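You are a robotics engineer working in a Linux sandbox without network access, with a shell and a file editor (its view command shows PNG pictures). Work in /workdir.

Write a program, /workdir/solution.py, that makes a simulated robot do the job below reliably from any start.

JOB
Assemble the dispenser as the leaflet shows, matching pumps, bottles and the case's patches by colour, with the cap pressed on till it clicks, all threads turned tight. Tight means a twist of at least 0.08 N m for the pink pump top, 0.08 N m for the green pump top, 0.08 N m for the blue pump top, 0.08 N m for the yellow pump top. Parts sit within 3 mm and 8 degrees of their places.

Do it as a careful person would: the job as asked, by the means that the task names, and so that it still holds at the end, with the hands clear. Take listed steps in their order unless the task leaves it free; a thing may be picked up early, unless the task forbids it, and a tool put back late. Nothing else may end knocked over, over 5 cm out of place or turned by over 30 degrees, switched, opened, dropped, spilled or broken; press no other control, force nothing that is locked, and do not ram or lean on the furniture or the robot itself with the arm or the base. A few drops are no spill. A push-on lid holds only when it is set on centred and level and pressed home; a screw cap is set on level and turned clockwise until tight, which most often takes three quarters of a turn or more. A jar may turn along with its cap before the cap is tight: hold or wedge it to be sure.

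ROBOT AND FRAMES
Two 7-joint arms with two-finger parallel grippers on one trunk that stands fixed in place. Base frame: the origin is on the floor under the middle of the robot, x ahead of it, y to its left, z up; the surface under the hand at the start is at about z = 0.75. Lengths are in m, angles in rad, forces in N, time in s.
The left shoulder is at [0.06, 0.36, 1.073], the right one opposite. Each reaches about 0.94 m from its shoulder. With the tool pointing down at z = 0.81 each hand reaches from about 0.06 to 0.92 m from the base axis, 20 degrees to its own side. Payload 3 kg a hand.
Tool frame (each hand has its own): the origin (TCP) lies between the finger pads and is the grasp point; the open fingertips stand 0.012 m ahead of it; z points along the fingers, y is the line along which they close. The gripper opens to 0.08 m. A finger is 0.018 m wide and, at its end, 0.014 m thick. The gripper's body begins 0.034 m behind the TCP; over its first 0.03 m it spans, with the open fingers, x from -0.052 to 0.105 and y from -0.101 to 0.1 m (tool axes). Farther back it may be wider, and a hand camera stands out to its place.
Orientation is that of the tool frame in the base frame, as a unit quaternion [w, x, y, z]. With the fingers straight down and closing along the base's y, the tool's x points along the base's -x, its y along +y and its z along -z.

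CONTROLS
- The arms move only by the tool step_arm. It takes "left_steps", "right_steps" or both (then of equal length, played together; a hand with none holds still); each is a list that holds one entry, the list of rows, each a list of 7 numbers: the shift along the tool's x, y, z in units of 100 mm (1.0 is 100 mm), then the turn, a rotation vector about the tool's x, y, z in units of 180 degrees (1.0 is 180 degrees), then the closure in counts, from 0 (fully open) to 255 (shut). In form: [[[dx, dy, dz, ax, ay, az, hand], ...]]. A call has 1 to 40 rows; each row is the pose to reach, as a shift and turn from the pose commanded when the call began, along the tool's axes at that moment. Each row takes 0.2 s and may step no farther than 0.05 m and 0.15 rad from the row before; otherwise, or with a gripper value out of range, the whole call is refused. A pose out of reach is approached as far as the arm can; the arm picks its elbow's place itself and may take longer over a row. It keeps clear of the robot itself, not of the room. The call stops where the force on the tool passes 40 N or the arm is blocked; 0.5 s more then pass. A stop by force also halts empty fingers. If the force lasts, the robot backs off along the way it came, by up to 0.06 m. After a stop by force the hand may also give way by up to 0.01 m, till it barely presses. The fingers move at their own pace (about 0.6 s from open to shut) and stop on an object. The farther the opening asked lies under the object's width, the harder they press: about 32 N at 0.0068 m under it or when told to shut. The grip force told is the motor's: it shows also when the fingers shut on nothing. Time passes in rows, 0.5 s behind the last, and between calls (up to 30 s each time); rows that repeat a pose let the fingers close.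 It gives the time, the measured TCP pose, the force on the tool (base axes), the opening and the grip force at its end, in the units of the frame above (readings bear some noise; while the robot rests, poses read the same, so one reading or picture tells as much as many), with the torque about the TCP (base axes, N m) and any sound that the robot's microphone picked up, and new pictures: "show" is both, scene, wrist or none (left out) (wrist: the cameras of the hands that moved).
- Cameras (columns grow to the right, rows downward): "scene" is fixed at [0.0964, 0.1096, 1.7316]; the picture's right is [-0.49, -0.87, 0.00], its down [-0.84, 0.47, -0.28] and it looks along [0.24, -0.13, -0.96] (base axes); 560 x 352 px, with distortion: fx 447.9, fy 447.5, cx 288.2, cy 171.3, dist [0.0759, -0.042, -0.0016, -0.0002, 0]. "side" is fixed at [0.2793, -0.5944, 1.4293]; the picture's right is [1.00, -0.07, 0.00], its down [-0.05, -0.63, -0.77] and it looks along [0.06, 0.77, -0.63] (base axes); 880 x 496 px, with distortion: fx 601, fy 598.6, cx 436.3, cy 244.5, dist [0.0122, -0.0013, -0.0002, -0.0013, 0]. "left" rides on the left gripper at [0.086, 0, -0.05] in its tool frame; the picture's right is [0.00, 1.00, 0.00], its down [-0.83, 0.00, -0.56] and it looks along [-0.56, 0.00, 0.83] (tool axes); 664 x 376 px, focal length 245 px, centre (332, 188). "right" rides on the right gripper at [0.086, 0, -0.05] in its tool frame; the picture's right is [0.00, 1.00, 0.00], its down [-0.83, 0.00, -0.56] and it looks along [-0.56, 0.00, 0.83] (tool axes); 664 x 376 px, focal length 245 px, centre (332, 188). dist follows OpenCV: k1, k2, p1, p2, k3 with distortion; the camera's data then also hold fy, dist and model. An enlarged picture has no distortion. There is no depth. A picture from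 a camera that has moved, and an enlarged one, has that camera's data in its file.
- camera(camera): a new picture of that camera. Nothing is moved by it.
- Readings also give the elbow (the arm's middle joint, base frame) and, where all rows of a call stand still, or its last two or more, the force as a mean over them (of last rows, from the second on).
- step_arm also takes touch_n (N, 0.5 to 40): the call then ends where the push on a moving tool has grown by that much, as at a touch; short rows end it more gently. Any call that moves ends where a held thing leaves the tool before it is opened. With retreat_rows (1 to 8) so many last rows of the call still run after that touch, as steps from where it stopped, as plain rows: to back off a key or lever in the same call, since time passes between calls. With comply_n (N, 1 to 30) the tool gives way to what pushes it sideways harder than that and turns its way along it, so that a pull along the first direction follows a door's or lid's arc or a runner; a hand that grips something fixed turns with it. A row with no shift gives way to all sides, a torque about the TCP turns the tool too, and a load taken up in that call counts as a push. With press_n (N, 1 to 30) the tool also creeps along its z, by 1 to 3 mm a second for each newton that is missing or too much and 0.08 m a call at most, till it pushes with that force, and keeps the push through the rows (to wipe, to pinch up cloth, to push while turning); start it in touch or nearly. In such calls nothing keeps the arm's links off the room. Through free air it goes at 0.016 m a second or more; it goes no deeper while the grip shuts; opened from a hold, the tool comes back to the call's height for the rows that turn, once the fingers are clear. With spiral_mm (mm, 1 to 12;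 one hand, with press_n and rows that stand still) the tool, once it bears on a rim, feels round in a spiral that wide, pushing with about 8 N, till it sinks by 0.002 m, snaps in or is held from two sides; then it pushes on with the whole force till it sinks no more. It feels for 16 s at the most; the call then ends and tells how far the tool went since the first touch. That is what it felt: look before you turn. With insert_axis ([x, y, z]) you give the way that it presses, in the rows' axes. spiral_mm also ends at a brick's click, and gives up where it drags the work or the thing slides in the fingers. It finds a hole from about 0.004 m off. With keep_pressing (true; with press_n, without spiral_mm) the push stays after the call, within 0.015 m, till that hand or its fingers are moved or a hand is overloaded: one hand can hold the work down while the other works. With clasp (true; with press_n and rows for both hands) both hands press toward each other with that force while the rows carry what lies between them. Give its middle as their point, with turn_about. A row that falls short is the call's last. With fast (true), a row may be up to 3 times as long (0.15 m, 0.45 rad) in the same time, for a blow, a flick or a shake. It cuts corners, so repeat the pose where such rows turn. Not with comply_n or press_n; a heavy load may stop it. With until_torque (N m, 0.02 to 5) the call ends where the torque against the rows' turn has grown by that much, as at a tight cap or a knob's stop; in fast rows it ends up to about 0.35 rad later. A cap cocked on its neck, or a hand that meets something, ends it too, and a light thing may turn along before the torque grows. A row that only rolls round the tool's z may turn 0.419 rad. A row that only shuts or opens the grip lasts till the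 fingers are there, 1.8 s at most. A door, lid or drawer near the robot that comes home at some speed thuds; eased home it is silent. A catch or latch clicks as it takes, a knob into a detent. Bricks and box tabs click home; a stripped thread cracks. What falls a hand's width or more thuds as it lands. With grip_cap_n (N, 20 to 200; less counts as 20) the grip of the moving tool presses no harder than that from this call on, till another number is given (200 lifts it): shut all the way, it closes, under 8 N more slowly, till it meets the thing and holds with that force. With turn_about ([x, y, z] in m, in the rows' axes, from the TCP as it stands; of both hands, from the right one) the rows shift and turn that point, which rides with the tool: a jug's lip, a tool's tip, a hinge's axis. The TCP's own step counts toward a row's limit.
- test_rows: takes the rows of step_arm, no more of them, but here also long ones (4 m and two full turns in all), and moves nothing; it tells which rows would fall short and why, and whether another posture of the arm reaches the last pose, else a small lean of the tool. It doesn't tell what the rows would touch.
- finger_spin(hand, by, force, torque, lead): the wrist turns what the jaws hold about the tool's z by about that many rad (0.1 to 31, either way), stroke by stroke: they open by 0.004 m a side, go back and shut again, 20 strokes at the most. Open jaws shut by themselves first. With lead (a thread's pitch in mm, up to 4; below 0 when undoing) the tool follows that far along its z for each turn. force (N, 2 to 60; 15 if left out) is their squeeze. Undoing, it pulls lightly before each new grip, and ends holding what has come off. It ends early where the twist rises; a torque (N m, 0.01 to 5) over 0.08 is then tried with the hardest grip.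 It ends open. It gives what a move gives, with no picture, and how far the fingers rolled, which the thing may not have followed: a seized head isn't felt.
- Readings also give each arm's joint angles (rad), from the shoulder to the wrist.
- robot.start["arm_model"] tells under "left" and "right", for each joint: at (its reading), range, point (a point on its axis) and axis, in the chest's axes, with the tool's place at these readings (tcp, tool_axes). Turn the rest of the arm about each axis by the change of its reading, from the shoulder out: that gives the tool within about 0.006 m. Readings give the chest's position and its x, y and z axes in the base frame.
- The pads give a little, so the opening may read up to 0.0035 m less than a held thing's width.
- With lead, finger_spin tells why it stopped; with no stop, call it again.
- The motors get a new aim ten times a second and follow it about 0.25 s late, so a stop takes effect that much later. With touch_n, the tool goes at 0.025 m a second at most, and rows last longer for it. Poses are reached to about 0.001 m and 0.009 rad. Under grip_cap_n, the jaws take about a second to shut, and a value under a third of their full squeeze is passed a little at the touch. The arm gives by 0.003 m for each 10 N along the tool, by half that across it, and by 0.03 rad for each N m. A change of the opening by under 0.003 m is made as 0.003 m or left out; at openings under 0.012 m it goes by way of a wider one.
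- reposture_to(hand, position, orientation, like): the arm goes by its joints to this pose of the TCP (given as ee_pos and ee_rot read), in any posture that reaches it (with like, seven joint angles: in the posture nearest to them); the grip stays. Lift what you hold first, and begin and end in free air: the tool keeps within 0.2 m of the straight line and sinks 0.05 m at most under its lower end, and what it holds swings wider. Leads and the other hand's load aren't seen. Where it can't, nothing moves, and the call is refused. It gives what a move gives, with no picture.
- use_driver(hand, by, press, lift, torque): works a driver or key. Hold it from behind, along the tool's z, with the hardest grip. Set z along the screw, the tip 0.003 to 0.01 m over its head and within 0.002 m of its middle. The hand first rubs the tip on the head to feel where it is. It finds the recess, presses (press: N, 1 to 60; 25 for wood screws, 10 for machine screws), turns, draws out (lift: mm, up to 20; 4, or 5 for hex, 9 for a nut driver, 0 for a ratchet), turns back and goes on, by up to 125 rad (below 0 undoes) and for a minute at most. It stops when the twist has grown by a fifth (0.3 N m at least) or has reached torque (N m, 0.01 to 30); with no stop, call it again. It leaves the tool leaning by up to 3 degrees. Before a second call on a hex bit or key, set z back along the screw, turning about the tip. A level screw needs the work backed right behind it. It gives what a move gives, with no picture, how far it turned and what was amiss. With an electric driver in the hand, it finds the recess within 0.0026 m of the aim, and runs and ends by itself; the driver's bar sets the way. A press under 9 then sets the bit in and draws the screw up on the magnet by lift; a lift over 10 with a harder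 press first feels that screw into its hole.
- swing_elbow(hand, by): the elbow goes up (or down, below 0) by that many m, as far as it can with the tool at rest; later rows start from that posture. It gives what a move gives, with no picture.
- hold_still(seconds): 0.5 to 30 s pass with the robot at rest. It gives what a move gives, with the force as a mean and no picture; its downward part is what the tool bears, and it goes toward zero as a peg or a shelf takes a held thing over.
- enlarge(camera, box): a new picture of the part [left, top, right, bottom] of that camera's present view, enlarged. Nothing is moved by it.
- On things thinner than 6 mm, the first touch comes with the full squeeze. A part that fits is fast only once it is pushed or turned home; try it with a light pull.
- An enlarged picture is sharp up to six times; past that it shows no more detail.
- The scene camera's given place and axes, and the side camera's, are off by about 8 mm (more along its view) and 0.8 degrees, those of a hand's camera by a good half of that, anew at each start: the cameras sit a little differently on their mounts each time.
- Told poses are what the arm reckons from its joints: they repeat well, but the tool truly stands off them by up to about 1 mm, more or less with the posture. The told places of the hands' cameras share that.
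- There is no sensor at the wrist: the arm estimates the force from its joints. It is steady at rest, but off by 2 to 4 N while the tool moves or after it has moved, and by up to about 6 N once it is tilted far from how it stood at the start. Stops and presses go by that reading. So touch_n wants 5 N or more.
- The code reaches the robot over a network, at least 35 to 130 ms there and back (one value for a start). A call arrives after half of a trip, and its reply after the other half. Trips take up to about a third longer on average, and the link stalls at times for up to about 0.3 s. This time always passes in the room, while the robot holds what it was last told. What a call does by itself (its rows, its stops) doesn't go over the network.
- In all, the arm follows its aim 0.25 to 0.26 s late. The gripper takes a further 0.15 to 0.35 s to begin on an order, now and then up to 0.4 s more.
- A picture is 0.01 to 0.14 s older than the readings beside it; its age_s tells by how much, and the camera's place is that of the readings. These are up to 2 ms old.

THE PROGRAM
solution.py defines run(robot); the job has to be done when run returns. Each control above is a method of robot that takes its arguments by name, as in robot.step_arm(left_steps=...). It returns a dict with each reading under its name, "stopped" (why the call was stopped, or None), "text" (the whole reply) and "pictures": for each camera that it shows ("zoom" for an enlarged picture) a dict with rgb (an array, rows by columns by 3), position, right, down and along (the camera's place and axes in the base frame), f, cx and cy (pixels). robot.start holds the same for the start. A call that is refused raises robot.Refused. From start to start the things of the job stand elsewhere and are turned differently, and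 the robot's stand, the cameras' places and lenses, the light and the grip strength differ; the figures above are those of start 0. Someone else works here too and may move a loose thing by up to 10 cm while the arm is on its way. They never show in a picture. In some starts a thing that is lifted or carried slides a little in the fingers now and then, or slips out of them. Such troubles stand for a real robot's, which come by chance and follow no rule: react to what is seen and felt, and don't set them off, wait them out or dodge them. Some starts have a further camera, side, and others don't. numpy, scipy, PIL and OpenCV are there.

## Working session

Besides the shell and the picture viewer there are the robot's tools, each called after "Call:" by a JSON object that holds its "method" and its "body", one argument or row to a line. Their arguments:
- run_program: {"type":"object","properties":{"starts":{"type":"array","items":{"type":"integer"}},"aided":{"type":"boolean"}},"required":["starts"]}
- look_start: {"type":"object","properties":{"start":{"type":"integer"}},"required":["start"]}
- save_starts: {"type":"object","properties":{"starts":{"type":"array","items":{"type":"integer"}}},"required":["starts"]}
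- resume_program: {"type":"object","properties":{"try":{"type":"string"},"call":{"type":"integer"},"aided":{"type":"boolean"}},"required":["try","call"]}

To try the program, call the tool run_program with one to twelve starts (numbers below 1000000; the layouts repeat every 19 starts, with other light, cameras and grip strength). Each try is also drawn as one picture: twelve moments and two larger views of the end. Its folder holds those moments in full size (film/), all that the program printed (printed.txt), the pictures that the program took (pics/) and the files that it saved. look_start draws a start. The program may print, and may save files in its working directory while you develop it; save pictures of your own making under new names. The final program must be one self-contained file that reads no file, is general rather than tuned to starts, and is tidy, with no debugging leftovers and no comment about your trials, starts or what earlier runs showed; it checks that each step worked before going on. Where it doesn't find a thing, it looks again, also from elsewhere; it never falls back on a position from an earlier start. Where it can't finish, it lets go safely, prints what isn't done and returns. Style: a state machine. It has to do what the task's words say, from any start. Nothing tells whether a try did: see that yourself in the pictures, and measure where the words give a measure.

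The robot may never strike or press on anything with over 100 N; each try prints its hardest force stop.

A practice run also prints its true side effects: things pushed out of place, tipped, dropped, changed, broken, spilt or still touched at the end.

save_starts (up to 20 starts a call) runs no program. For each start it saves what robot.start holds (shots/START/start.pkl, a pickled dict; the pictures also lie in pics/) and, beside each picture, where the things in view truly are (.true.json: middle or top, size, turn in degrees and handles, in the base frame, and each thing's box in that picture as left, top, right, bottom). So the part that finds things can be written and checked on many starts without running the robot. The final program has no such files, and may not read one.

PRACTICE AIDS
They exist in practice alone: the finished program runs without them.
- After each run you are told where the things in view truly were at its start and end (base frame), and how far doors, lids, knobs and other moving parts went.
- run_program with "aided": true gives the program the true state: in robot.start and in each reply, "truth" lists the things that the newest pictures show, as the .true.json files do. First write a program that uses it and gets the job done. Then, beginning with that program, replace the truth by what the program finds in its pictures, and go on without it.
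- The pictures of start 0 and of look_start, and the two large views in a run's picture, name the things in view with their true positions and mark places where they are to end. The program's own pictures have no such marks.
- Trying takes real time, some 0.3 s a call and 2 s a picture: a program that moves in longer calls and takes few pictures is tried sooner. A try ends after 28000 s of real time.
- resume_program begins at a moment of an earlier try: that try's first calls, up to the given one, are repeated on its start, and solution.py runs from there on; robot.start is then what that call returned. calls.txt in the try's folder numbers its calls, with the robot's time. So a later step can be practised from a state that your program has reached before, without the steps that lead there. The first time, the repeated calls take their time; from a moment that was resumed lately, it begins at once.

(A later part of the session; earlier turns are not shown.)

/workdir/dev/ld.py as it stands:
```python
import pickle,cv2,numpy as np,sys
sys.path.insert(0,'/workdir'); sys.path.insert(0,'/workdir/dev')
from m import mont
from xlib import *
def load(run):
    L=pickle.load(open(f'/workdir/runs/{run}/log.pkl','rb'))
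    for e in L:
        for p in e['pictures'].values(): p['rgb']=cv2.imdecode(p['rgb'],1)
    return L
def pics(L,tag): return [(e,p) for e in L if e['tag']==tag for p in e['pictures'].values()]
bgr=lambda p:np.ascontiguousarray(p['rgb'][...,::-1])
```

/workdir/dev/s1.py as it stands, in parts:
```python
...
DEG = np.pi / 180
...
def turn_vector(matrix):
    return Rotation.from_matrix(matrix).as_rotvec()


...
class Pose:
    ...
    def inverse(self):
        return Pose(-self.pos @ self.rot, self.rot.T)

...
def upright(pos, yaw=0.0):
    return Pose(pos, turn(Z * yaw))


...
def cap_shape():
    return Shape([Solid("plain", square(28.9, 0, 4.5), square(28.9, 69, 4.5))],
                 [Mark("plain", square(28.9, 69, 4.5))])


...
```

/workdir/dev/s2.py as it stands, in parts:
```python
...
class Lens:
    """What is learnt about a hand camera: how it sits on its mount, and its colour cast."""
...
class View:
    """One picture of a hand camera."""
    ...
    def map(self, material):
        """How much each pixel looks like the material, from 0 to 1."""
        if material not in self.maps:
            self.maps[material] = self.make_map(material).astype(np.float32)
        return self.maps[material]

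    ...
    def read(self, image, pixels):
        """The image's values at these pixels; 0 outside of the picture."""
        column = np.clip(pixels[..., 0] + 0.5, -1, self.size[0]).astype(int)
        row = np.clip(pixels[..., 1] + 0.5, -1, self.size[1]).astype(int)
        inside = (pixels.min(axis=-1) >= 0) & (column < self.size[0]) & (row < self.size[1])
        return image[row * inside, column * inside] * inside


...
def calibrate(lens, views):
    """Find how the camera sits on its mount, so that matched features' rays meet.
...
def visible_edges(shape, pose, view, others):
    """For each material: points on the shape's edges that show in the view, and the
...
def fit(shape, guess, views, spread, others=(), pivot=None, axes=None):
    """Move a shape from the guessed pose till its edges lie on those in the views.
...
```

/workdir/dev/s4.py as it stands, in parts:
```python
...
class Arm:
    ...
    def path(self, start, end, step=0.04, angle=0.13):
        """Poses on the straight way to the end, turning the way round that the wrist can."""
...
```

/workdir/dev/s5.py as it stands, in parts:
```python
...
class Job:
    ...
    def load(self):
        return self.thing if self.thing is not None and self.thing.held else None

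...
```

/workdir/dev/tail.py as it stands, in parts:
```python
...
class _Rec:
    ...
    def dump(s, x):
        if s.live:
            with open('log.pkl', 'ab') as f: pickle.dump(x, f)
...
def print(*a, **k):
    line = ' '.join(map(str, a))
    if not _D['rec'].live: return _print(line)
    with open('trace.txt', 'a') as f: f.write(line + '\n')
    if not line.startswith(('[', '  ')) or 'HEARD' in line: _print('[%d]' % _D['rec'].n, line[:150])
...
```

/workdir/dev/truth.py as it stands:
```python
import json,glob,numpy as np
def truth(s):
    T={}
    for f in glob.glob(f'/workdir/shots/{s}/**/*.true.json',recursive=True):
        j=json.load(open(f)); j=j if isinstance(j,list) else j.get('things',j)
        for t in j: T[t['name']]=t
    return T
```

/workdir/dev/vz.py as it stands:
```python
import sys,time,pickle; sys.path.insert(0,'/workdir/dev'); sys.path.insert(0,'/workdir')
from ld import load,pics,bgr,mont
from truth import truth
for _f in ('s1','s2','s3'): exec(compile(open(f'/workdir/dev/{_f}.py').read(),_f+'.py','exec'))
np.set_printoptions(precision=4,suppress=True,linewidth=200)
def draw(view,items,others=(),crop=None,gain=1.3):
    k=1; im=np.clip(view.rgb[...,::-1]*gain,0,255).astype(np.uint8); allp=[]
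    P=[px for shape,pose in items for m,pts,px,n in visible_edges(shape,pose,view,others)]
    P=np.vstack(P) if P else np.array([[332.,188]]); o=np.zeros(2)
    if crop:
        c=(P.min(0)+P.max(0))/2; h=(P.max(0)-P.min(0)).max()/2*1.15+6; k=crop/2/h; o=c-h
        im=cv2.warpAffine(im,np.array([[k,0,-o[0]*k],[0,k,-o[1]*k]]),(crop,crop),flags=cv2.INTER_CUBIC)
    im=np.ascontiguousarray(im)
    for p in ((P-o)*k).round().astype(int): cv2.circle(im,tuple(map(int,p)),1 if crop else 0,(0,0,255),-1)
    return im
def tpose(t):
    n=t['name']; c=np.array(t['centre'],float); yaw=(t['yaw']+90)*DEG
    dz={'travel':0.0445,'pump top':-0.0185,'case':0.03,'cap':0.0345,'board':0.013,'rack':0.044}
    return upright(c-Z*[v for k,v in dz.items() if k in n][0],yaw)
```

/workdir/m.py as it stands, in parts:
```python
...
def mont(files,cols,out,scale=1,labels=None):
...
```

```bash
cd /workdir; grep -v "not reachable" runs/015_start23/printed.txt | cut -c1-150 | sed -n '28,44p;57,80p;88,92p;156,196p'
```

```text
[37 t=73 r=223] insert: move the pink bottle
    load q 0.84 0.89 in hand [ 0.4 -0.5 68.6] [0.3411 0.205  0.8073] y12 t0.2 ERR [ 0.2  0.8 -0.2] yaw 0 tilt 0
    measure board q 0.78 moved [0.7 0.  0. ] [0.32   0.1163 0.75  ] y13 t0.0 ERR [ 1.  -0.7  0. ] yaw -0 tilt 0
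    settle miss [ 0.1 -0.1 -0.5]
    feel False left [-0.3 -0.3  0.2] [-0.6, 1.0, 1.8]
    load q 0.88 0.92 in hand [ 0.3 -0.5 68.6] [0.3416 0.2033 0.78  ] y13 t0.4 ERR [ 0.4  0.6 -0.5] yaw 1 tilt 1
    measure board q 0.76 moved [1.  0.1 0. ] [0.3209 0.1163 0.75  ] y13 t0.0 ERR [ 1.9 -0.7  0. ] yaw -0 tilt 0
    settle miss [0.1 0.2 0. ]
    feel True left [ 0.2  0.5 15.6] [-1.3, 0.1, -1.1]
    feel True left [ 0.3  0.3 15.4] [-1.7, 0.4, -2.4]
    load q 0.87 0.91 in hand [ 0.6 -0.6 68.6] [0.3415 0.2032 0.7797] y12 t0.1 ERR [-0.5  0.3 -0.8] yaw 0 tilt 0
    measure board q 0.74 moved [-0.2 -0.1  0. ] [0.3207 0.1162 0.75  ] y13 t0.0 ERR [ 1.7 -0.8  0. ] yaw -0 tilt 0
    settle miss [ 0.3 -0.   0.2]
    feel True left [ 0.1 -0.  16. ] [-1.4, 2.0, -0.7]
    feel True left [-0.5  0.3 15.3] [-1.9, 1.6, 0.0]
    load q 0.88 0.91 in hand [ 1.  -0.8 68.5] [0.3422 0.2039 0.7797] y13 t0.2 ERR [ 0.2  0.8 -0.8] yaw 1 tilt 0
    measure board q 0.74 moved [ 0.3 -0.1  0. ] [0.321  0.1161 0.75  ] y12 t0.0 ERR [ 2.  -0.9  0. ] yaw 0 tilt 0
[67 t=102 r=278] approach: move the green bottle
    grasp [-0.0032  0.      0.045 ] yaw -175 lean 1 w 0.023
    measure green bottle q 0.89 moved [-0.1  0.6  0.9] [0.3918 0.218  0.762 ] y4 t91.8 ERR [ 0.1  0.5 -1.4] yaw -26 tilt 90
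    measure green bottle q 0.88 moved [-0.3 -0.1 -0.4] [0.3914 0.2179 0.7616] y4 t91.4 ERR [-0.2  0.4 -1.5] yaw -26 tilt 90
[73 t=111 r=287] grip: move the green bottle
    feel False left [-0.1  0.1  0.3] [-1.2, 1.5, 0.2]
[76 t=116 r=291] carry: move the green bottle
    goal [0.3748 0.2862 0.7614] yaw -180 lean 0 w 0.0228
    load q 0.89 0.93 in hand [-45.   -0.8   3.2] [0.3911 0.2191 0.8048] y5 t91.1 ERR [-0.5  0.7 -1.1] yaw -30 tilt 90
[80 t=121 r=302] insert: move the green bottle
    load q 0.85 0.88 in hand [-45.   -0.7   3.3] [0.3744 0.2857 0.7805] y-0 t89.9 ERR [-1.1  0.6 -1.3] yaw 15 tilt 89
    settle miss [ 0.5 -0.1  0.1]
    feel True left [0.2 0.1 3.3] [-0.9, 2.2, -3.0]
[83 t=125 r=308] release: move the green bottle
[85 t=128 r=311] check: move the green bottle
    measure green bottle q 0.88 moved [0.7 0.4 0.7] [0.3755 0.2866 0.7621] y0 t91.4 ERR [ 0.   0.7 -1. ] yaw 0 tilt 90
[86 t=128 r=312] decide: move the green bottle
[87 t=128 r=314] approach: move the green bottle
    grasp [-0.0228  0.      0.045 ] yaw 0 lean 1 w 0.000
    measure green bottle q 0.92 moved [ 0.3 -1.5 -3.6] [0.3758 0.2852 0.7585] y0 t88.7 ERR [ 0.3 -0.8 -2.5] yaw 0 tilt 90
    measure green bottle q 0.91 moved [ 0.3 -0.1 -0.5] [0.3761 0.2851 0.758 ] y0 t88.6 ERR [ 0.6 -0.9 -3. ] yaw 0 tilt 90
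[93 t=139 r=325] drag: move the green bottle
    feel True left [ 1.  -0.5  8.5] [-2.2, 1.6, 0.6]
    feel True left [ 1.1 -0.4  8.4] [-1.7, 1.8, 0.3]
    measure green bottle q 0.66 moved [  3.6  -3.5 -11. ] [0.4542 0.323  0.7624] y180 t88.7 ERR [-12.3   0.2   1.4] yaw -0 tilt 90
[99 t=148 r=339] decide: move the green bottle
[100 t=148 r=340] approach: move the green bottle
    grasp [-0.0032  0.      0.066 ] yaw -1 lean 2 w 0.023
    measure green bottle q 0.87 moved [ 0.8 -0.7 -4.4] [0.3772 0.3228 0.7595] y-0 t89.3 ERR [-0.3 -0.5 -1.9] yaw -0 tilt 90
[178 t=249 r=492] insert: move the yellow pump
    load q 0.86 0.87 in hand [ 0.5 -0.4 13.8] [0.3521 0.1519 0.9278] y-165 t0.3 ERR [0.1 1.  0.3] yaw 0 tilt 0
    measure yellow bottle q 0.81 moved [1.5 1.6 0. ] [0.3533 0.1527 0.762 ] y106 t0.0 ERR [0.3 0.7 0.5] yaw 4 tilt 0
    settle miss [-0.3 -0.2 -0.2]
    feel False left [ 0.5 -0.4  0.5] [-0.6, 1.5, -0.6]
    load q 0.79 0.89 in hand [ 0.5 -0.5 13.9] [0.3538 0.1523 0.8745] y-163 t0.2 ERR [ 0.9  0.3 -0. ] yaw -0 tilt 0
    measure yellow bottle q 0.93 moved [0.5 0.4 0. ] [0.3538 0.1531 0.762 ] y106 t0.0 ERR [0.8 1.1 0.5] yaw 4 tilt 0
    settle miss [ 0.2  0.4 -0. ]
    feel True left [ 0.1 -0.4  4.1] [0.1, 1.5, 0.9]
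[184 t=257 r=510] release: move the yellow pump
[186 t=261 r=513] check: move the yellow pump
    measure yellow pump q 0.77 moved [-0.5  0.1 -0. ] [0.3533 0.1532 0.844 ] y-163 t0.8 ERR [ 0.5  0.3 -0.5] yaw 0 tilt 0
[187 t=261 r=514] decide: move the yellow pump
[187 t=261 r=514] approach: screw the yellow pump tight
    grasp [0.    0.    0.096] yaw 46 lean 0 w 0.019
    measure yellow bottle q 1.00 moved [-0.5 -1.7  0. ] [0.3533 0.1514 0.762 ] y13 t0.0 ERR [ 0.3 -0.6  0.5] yaw 1 tilt 0
    measure yellow bottle q 0.99 moved [-0.  0.  0.] [0.3533 0.1514 0.762 ] y13 t0.0 ERR [ 0.3 -0.6  0.5] yaw 1 tilt 0
[193 t=271 r=525] screw: screw the yellow pump tight
    feel False left [ 0.1 -0.6  0. ] [-2.8, 1.6, 1.1]
    spin the twist at the wrist rose to the torque asked for 9.512 5 [0.3534 0.1516 0.8549]
[197 t=316 r=595] decide: screw the yellow pump tight
[198 t=316 r=596] approach: move the yellow bottle to the case
    grasp [0.     0.     0.0922] yaw -2 lean 0 w 0.019
    measure yellow bottle q 0.89 moved [ 0.1 -1.   0. ] [0.3534 0.1504 0.762 ] y9 t0.0 ERR [ 0.4 -1.6  0.5] yaw -3 tilt 0
    measure yellow bottle q 0.81 moved [-0.3 -1.  -0.9] [0.3531 0.1494 0.7611] y5 t1.0 ERR [ 0.6 -2.1 -0.4] yaw -7 tilt 0
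[203 t=323 r=604] grip: move the yellow bottle to the case
    feel False left [ 0.2  0.2 -0.2] [-1.8, 3.2, -0.2]
[206 t=327 r=609] carry: move the yellow bottle to the case
    goal [ 0.4248 -0.0453  0.752 ] yaw -3 lean 0 w 0.0191
    load q 0.43 0.62 in hand [-0.3  0.7 92.9] [0.3535 0.1502 0.7868] y11 t0.5 ERR [ 0.8 -0.9 -1.7] yaw -2 tilt 0
[210 t=333 r=619] insert: move the yellow bottle to the case
    load q 0.55 0.67 in hand [-2.  -1.5 96.5] [ 0.4262 -0.0484  0.8667] y2 t1.5 ERR [ 0.7 -2.3 -5.8] yaw -11 tilt 0
    measure case q 0.80 moved [-0.1  0.1  0. ] [ 0.4149 -0.0603  0.75  ] y12 t0.0 ERR [-0.1 -0.3  0. ] yaw -0 tilt 0
    settle miss [ 0.6 -0.5 -0.5]
    feel False left [-0.2 -0.  -0. ] [-0.4, 1.1, -1.1]
    load q 0.63 0.64 in hand [-2.6 -1.5 96.5] [ 0.4249 -0.0456  0.8141] y11 t0.2 ERR [ 2.  -2.5 -5.4] yaw -12 tilt 1
    measure case q 0.73 moved [ 0.3 -0.   0. ] [ 0.4152 -0.0603  0.75  ] y12 t0.0 ERR [ 0.2 -0.3  0. ] yaw 0 tilt 0
    settle miss [-0.1 -0.1  0.2]
    feel True left [ 0.2  0.3 55.8] [-0.7, 2.1, -0.2]
    feel True left [ 0.2  0.1 55.5] [-1.4, 0.6, 0.8]
    load q 0.61 0.62 in hand [-2.2 -0.7 96.5] [ 0.4238 -0.0447  0.8137] y12 t0.5 ERR [ 2.1 -1.9 -5.8] yaw -12 tilt 2
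```

```bash
cd /workdir; cat > dev/pv.py <<'EOF'
"""views of a run from pics/ + calls.txt"""
exec(open('/workdir/dev/vz.py').read())
import glob,json,re
class Run:
    def __init__(s,run):
        s.run=run; d=f'/workdir/runs/{run}'
        fs=[f for f in sorted(glob.glob(d+'/pics/*.png'),key=lambda f:int(f.split('/')[-1].split('_')[0])) if not f.split('/')[-1].startswith('000_')]
        calls=[int(l.split()[0]) for l in open(d+'/calls.txt') if l.split()[-1] in('camera','enlarge')]
        s.f=dict(zip(calls,fs)); s.calls=calls; s.lens=Lens(); c=f'/tmp/lens_{run}.pkl'
        if os.path.exists(c): s.lens.__dict__=pickle.load(open(c,'rb'))
        else:
            calibrate(s.lens,[s.view(k,0.08) for k in calls if k<=24]); pickle.dump(s.lens.__dict__,open(c,'wb'))
    def pic(s,k):
        p=json.load(open(s.f[k][:-3]+'json')); p['rgb']=cv2.imread(s.f[k])[...,::-1].copy(); return p
    def view(s,k,opening): return View(s.pic(k),s.lens,opening)
    def between(s,a,b): return [k for k in s.calls if a<=k<=b]
import os
EOF
export OMP_NUM_THREADS=1 OPENBLAS_NUM_THREADS=1; python3 - <<'EOF'
exec(open('/workdir/dev/pv.py').read())
R=Run('015_start23'); ks=R.between(198,216); print(ks)
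ims=[np.clip(R.pic(k)['rgb'][...,::-1]*1.3,0,255).astype(np.uint8) for k in ks[1:5]]
ims+=[cv2.cvtColor((R.view(k,.019).map('yellow')*255).astype(np.uint8),cv2.COLOR_GRAY2BGR) for k in ks[2:4]]
mont(ims,2,'v1.png',1,ks[1:5]+ks[2:4])
EOF
```

```text
[201, 203, 208, 211]
```

View /workdir/v1.png

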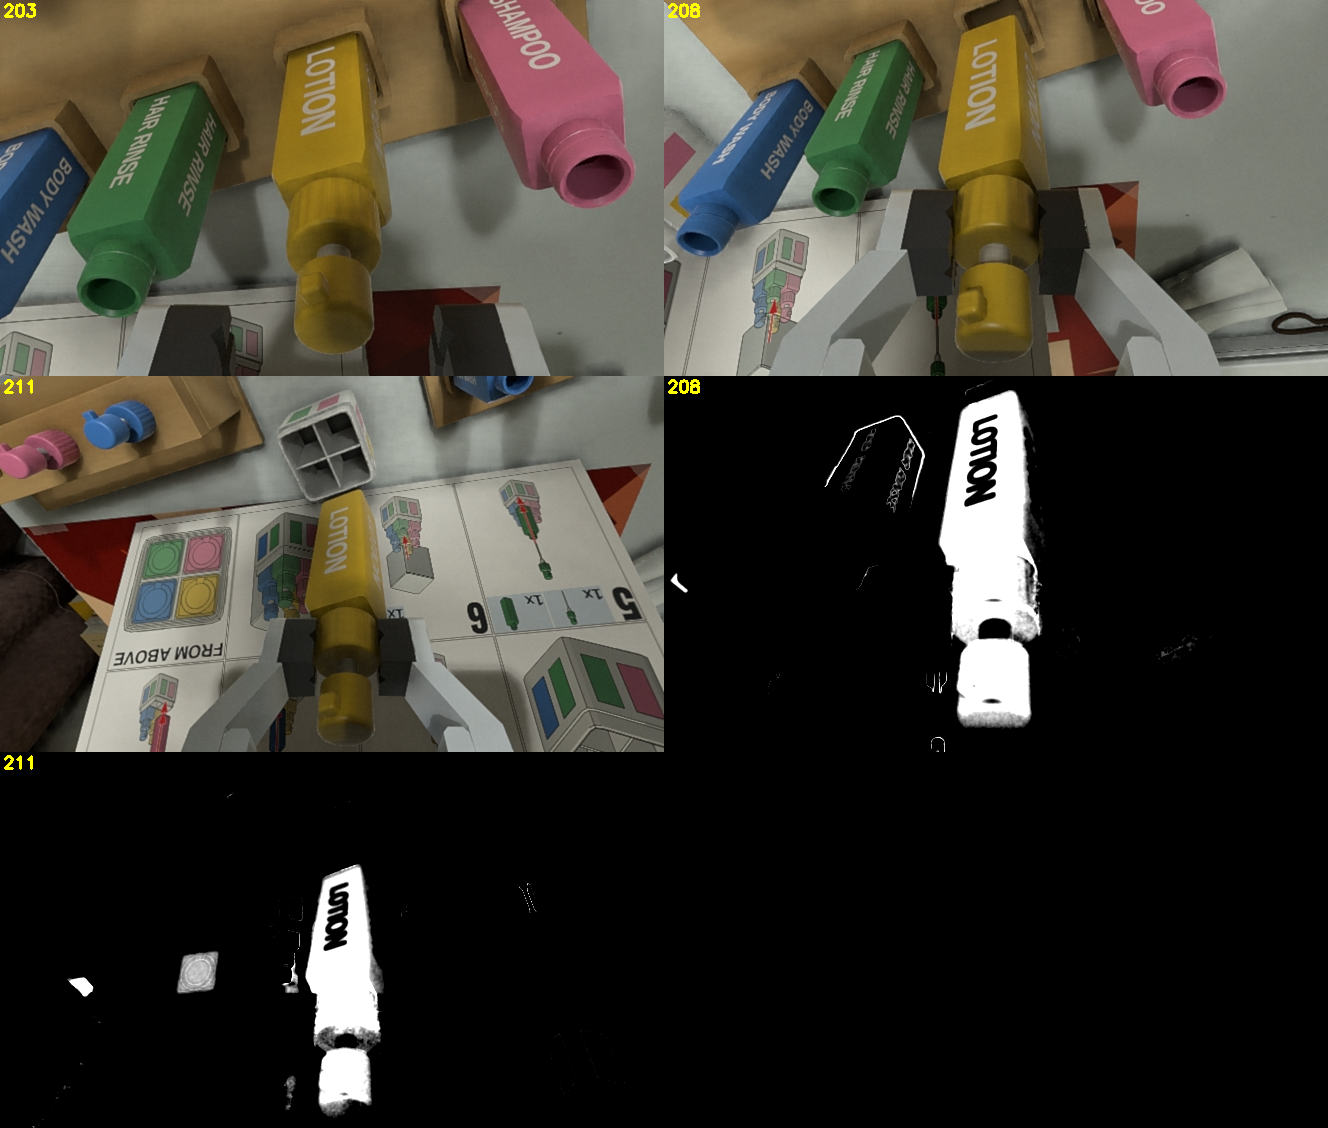

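```bash
cd /workdir; export OMP_NUM_THREADS=1 OPENBLAS_NUM_THREADS=1; python3 - <<'EOF'
exec(open('/workdir/dev/pv.py').read())
R=Run('015_start23'); print('cast',R.lens.cast)
def show(k,row,cols):
    P=R.view(k,.019).map('plain'); print(k,row,' '.join('%d:(%.1f h%.0f s%.2f)'%(c,P[row,c,0],np.degrees(np.arctan2(P[row,c,2],P[row,c,1])),np.hypot(*P[row,c,1:])) for c in cols))
show(208,70,range(350,385,4)); show(208,140,range(355,395,4)); show(211,160,range(358,384,3)); show(203,100,range(360,396,4))
show(208,30,[200,230,400,410]); show(203,40,[240,280,300,400]); show(203,130,[220,235,250,420])
EOF
sed -n '/^\[3[89][0-9] t=[0-9]* r=[0-9]*\] approach: move the cap/,/Setback/p' runs/015_start37/printed.txt | cut -c1-140 | head -36
```

```text
cast [ 0.0005  0.0279 -0.0304]
208 70 350:(4.2 h81 s1.14) 354:(3.9 h81 s1.22) 358:(4.0 h77 s0.84) 362:(4.2 h69 s0.41) 366:(4.2 h70 s0.39) 370:(4.2 h73 s0.52) 374:(4.3 h69 s0.42) 378:(4.4 h68 s0.41) 382:(4.4 h68 s0.41)
208 140 355:(4.0 h81 s1.11) 359:(4.0 h77 s0.79) 363:(4.1 h75 s0.55) 367:(4.1 h75 s0.52) 371:(4.2 h68 s0.28) 375:(4.3 h70 s0.26) 379:(4.2 h71 s0.26) 383:(4.3 h86 s0.04) 387:(4.4 h78 s0.03) 391:(4.5 h84 s0.02)
211 160 358:(4.3 h81 s0.95) 361:(4.4 h81 s0.93) 364:(4.3 h79 s0.82) 367:(4.4 h77 s0.60) 370:(4.5 h72 s0.38) 373:(4.6 h68 s0.27) 376:(4.6 h68 s0.20) 379:(4.9 h39 s0.04) 382:(4.9 h32 s0.03)
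203 100 360:(4.3 h80 s1.07) 364:(4.0 h80 s1.02) 368:(4.0 h77 s0.81) 372:(4.2 h67 s0.37) 376:(4.2 h69 s0.39) 380:(4.2 h68 s0.41) 384:(4.3 h68 s0.42) 388:(4.3 h69 s0.42) 392:(4.4 h68 s0.39)
208 30 200:(4.1 h68 s0.47) 230:(4.2 h68 s0.53) 400:(4.5 h67 s0.41) 410:(4.4 h68 s0.41)
203 40 240:(4.2 h69 s0.48) 280:(4.2 h68 s0.52) 300:(4.2 h69 s0.51) 400:(4.2 h68 s0.43)
203 130 220:(3.2 h112 s0.42) 235:(3.4 h70 s0.65) 250:(4.0 h69 s0.40) 420:(4.4 h68 s0.42)
```

```bash
cd /workdir; awk '/approach: move the cap/{f=1} f' runs/015_start37/printed.txt | cut -c1-130 | grep -v settle | head -32; grep -v "not reachable" runs/015_start37/printed.txt | grep -E "approach|Setback|drag|grasp|goal" | cut -c1-100 | head -14;  grep -v "not reachable" runs/015_start21/printed.txt | grep -E "approach|Setback|drag|grasp|goal" | cut -c1-100 | sed -n '1,3p;19,30p'
```

```text
[377 t=703 r=1136] approach: move the cap to the case
    grasp [0.    0.    0.054] yaw -34 lean 0 w 0.058
    measure cap q 0.77 moved [ 1.3  2.3 -1.4] [0.4219 0.2218 0.7606] y56 t0.8 ERR [ 0.3  1.5 -0.9] yaw -0 tilt 0
    measure cap q 0.79 moved [-0.8 -0.1  1.4] [0.4211 0.2217 0.762 ] y56 t0.0 ERR [-0.9  1.7  0.5] yaw -0 tilt 0
[383 t=711 r=1144] grip: move the cap to the case
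    feel False left [-0.  -0.2  0.1] [-1.3, -1.1, 2.6]
[386 t=716 r=1148] carry: move the cap to the case
    goal [0.5255 0.1192 0.8   ] yaw -4 lean 0 w 0.0576
    load q 0.87 0.9 in hand [-0.1  1.2 54.2] [0.422  0.2221 0.7919] y56 t0.6 ERR [-0.4  1.  -0.6] yaw -0 tilt 0
[390 t=721 r=1157] insert: move the cap to the case
    load q 0.46 0.55 in hand [-0.1  0.8 54.1] [0.5257 0.1184 0.87  ] y86 t0.7 ERR [-0.6  0.6 -0.5] yaw -0 tilt 1
    measure case q 0.73 moved [0.4 0.2 0. ] [0.5259 0.1194 0.75  ] y-5 t0.0 ERR [-1.1  1.4  0. ] yaw 0 tilt 0
    feel False left [0.2 0.4 0.4] [-2.0, -0.8, 0.6]
    load q 0.47 0.7 in hand [-5.7  1.4 54.8] [0.5324 0.1196 0.8141] y85 t2.6 ERR [ 3.8  0.8 -0.4] yaw -1 tilt 1
    measure case q 0.64 moved [ 0.4 -0.4  0. ] [0.5263 0.119  0.75  ] y-5 t0.0 ERR [-0.7  1.   0. ] yaw -0 tilt 0
    feel True left [-0.4 -0.6 14.8] [-2.0, -0.7, -0.3]
    feel True left [ 0.2 -0.3 14.8] [-0.7, -2.0, 2.2]
    load q 0.74 0.72 in hand [-6.2  1.6 54.7] [0.5258 0.1189 0.8128] y85 t0.3 ERR [ 3.7  1.1 -0.7] yaw -0 tilt 3
    measure case q 0.67 moved [-3.6 -0.   0. ] [0.5227 0.1189 0.75  ] y-5 t0.0 ERR [-1.3  0.9  0. ] yaw 0 tilt 0
    feel True left [ 0.5 -0.6 15. ] [-1.3, -1.9, 1.0]
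    feel True left [ 0.2 -0.3 14.7] [-0.4, -1.6, 2.0]
    load q 0.73 0.69 in hand [-5.9  1.6 54.7] [0.5226 0.1189 0.8138] y85 t0.4 ERR [ 3.9  0.9 -0.7] yaw -0 tilt 3
    measure case q 0.68 moved [-2.5  1.1  0. ] [0.5202 0.12   0.75  ] y-5 t0.0 ERR [-0.8  1.   0. ] yaw 0 tilt 0
    feel True left [-0.1 -0.1 14.2] [1.3, -0.2, 0.9]
    feel True left [ 0.  -0.1 14.1] [-1.3, -1.5, 3.9]
    load q 0.72 0.72 in hand [-6.   1.6 54.7] [0.5209 0.1199 0.8144] y85 t0.6 ERR [ 3.   1.2 -1.1] yaw -1 tilt 4
    measure case q 0.66 moved [-2.7  0.9  0. ] [0.5175 0.1209 0.75  ] y-5 t0.0 ERR [-0.5  0.9  0. ] yaw -1 tilt 0
    feel True left [-0.1 -0.2 14.7] [-0.4, -2.4, 1.7]
    feel True left [-0.3 -0.5 14.4] [0.5, -0.9, 1.7]
    load q 0.72 0.67 in hand [-5.7  1.5 54.8] [0.5158 0.1214 0.8137] y85 t0.4 ERR [ 3.   1.5 -0.8] yaw -1 tilt 3
    measure case q 0.66 moved [-4.   0.4  0. ] [0.5135 0.1213 0.75  ] y-5 t0.0 ERR [-0.5  1.3  0. ] yaw -1 tilt 0
    feel True left [ 0.8  0.4 14.3] [-0.2, -3.7, 0.9]
[25 t=27 r=199] approach: move the blue bottle
    grasp [-0.0228  0.      0.045 ] yaw -15 lean 0 w 0.000
[31 t=66 r=210] drag: move the blue bottle
[50 t=108 r=266] approach: move the blue bottle
    grasp [-0.0228  0.      0.045 ] yaw -16 lean 0 w 0.000
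[56 t=116 r=274] drag: move the blue bottle
[62 t=124 r=290] approach: move the blue bottle
    grasp [-0.0032  0.      0.066 ] yaw -110 lean 1 w 0.023
    goal [0.4012 0.5808 0.7614] yaw 45 lean 0 w 0.0230
[85 t=158 r=334] approach: move the blue bottle
    grasp [-0.0063  0.      0.066 ] yaw 46 lean 44 w 0.023
    goal [0.4927 0.6123 0.75  ] yaw 30 lean 45 w 0.0230
[104 t=183 r=372] approach: move the blue bottle
    grasp [0.    0.    0.068] yaw 31 lean 0 w 0.023
[25 t=27 r=191] approach: move the blue bottle
    grasp [0.    0.    0.068] yaw 25 lean 0 w 0.023
    goal [0.4253 0.2612 0.762 ] yaw -98 lean 0 w 0.0229
    goal [0.4528 0.0026 0.752 ] yaw -48 lean 15 w 0.0188
[165 t=342 r=606] approach: move the green bottle
    grasp [-0.0228  0.      0.012 ] yaw -23 lean 1 w 0.000
[171 t=350 r=614] drag: move the green bottle
[177 t=358 r=630] approach: move the green bottle
    grasp [-0.0032  0.      0.012 ] yaw -23 lean 2 w 0.023
    goal [0.3996 0.3868 0.7614] yaw -0 lean 0 w 0.0229
[196 t=383 r=664] approach: move the green bottle
    grasp [-0.0032  0.      0.066 ] yaw -0 lean 1 w 0.023
    goal [0.3996 0.4168 0.7614] yaw 0 lean 0 w 0.0229
[219 t=410 r=703] approach: move the green bottle
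    grasp [-0.0063  0.      0.066 ] yaw 0 lean 43 w 0.023
```

```bash
cd /workdir; export OMP_NUM_THREADS=1 OPENBLAS_NUM_THREADS=1; python3 - <<'EOF'
exec(open('/workdir/dev/pv.py').read())
R=Run('015_start37'); ks=R.between(386,396); print(ks)
sh=cap_shape(); ims=[]
def dr(v,pose):
    im=cv2.resize(np.clip(v.rgb[...,::-1]*1.4,0,255).astype(np.uint8),None,fx=2,fy=2,interpolation=cv2.INTER_CUBIC)
    for m,pts,px,n in visible_edges(sh,pose,v,()):
        for p in ((px+.5)*2-.5).round().astype(int): cv2.circle(im,tuple(map(int,p)),1,(0,0,255),-1)
    return im[:,330:1000]
v=R.view(ks[0],.0576); v2=R.view(ks[2],.0576)
seat=v.tool.inverse()@upright([0.422,0.2221,0.7919],56*DEG)
seat,q=fit(sh,v.tool@seat,[v],(1,1,1,1,1,1)); seat=v.tool.inverse()@seat; print(q,seat.pos,turn_vector(seat.rot)/DEG)
mont([dr(v,v.tool@seat),dr(v2,v2.tool@seat)],2,'v1.png')
EOF
```

```text
[388, 391, 394]
0.9150138612089765 [-0.0001  0.0013  0.0544] [127.2362 126.8198   0.1171]
```

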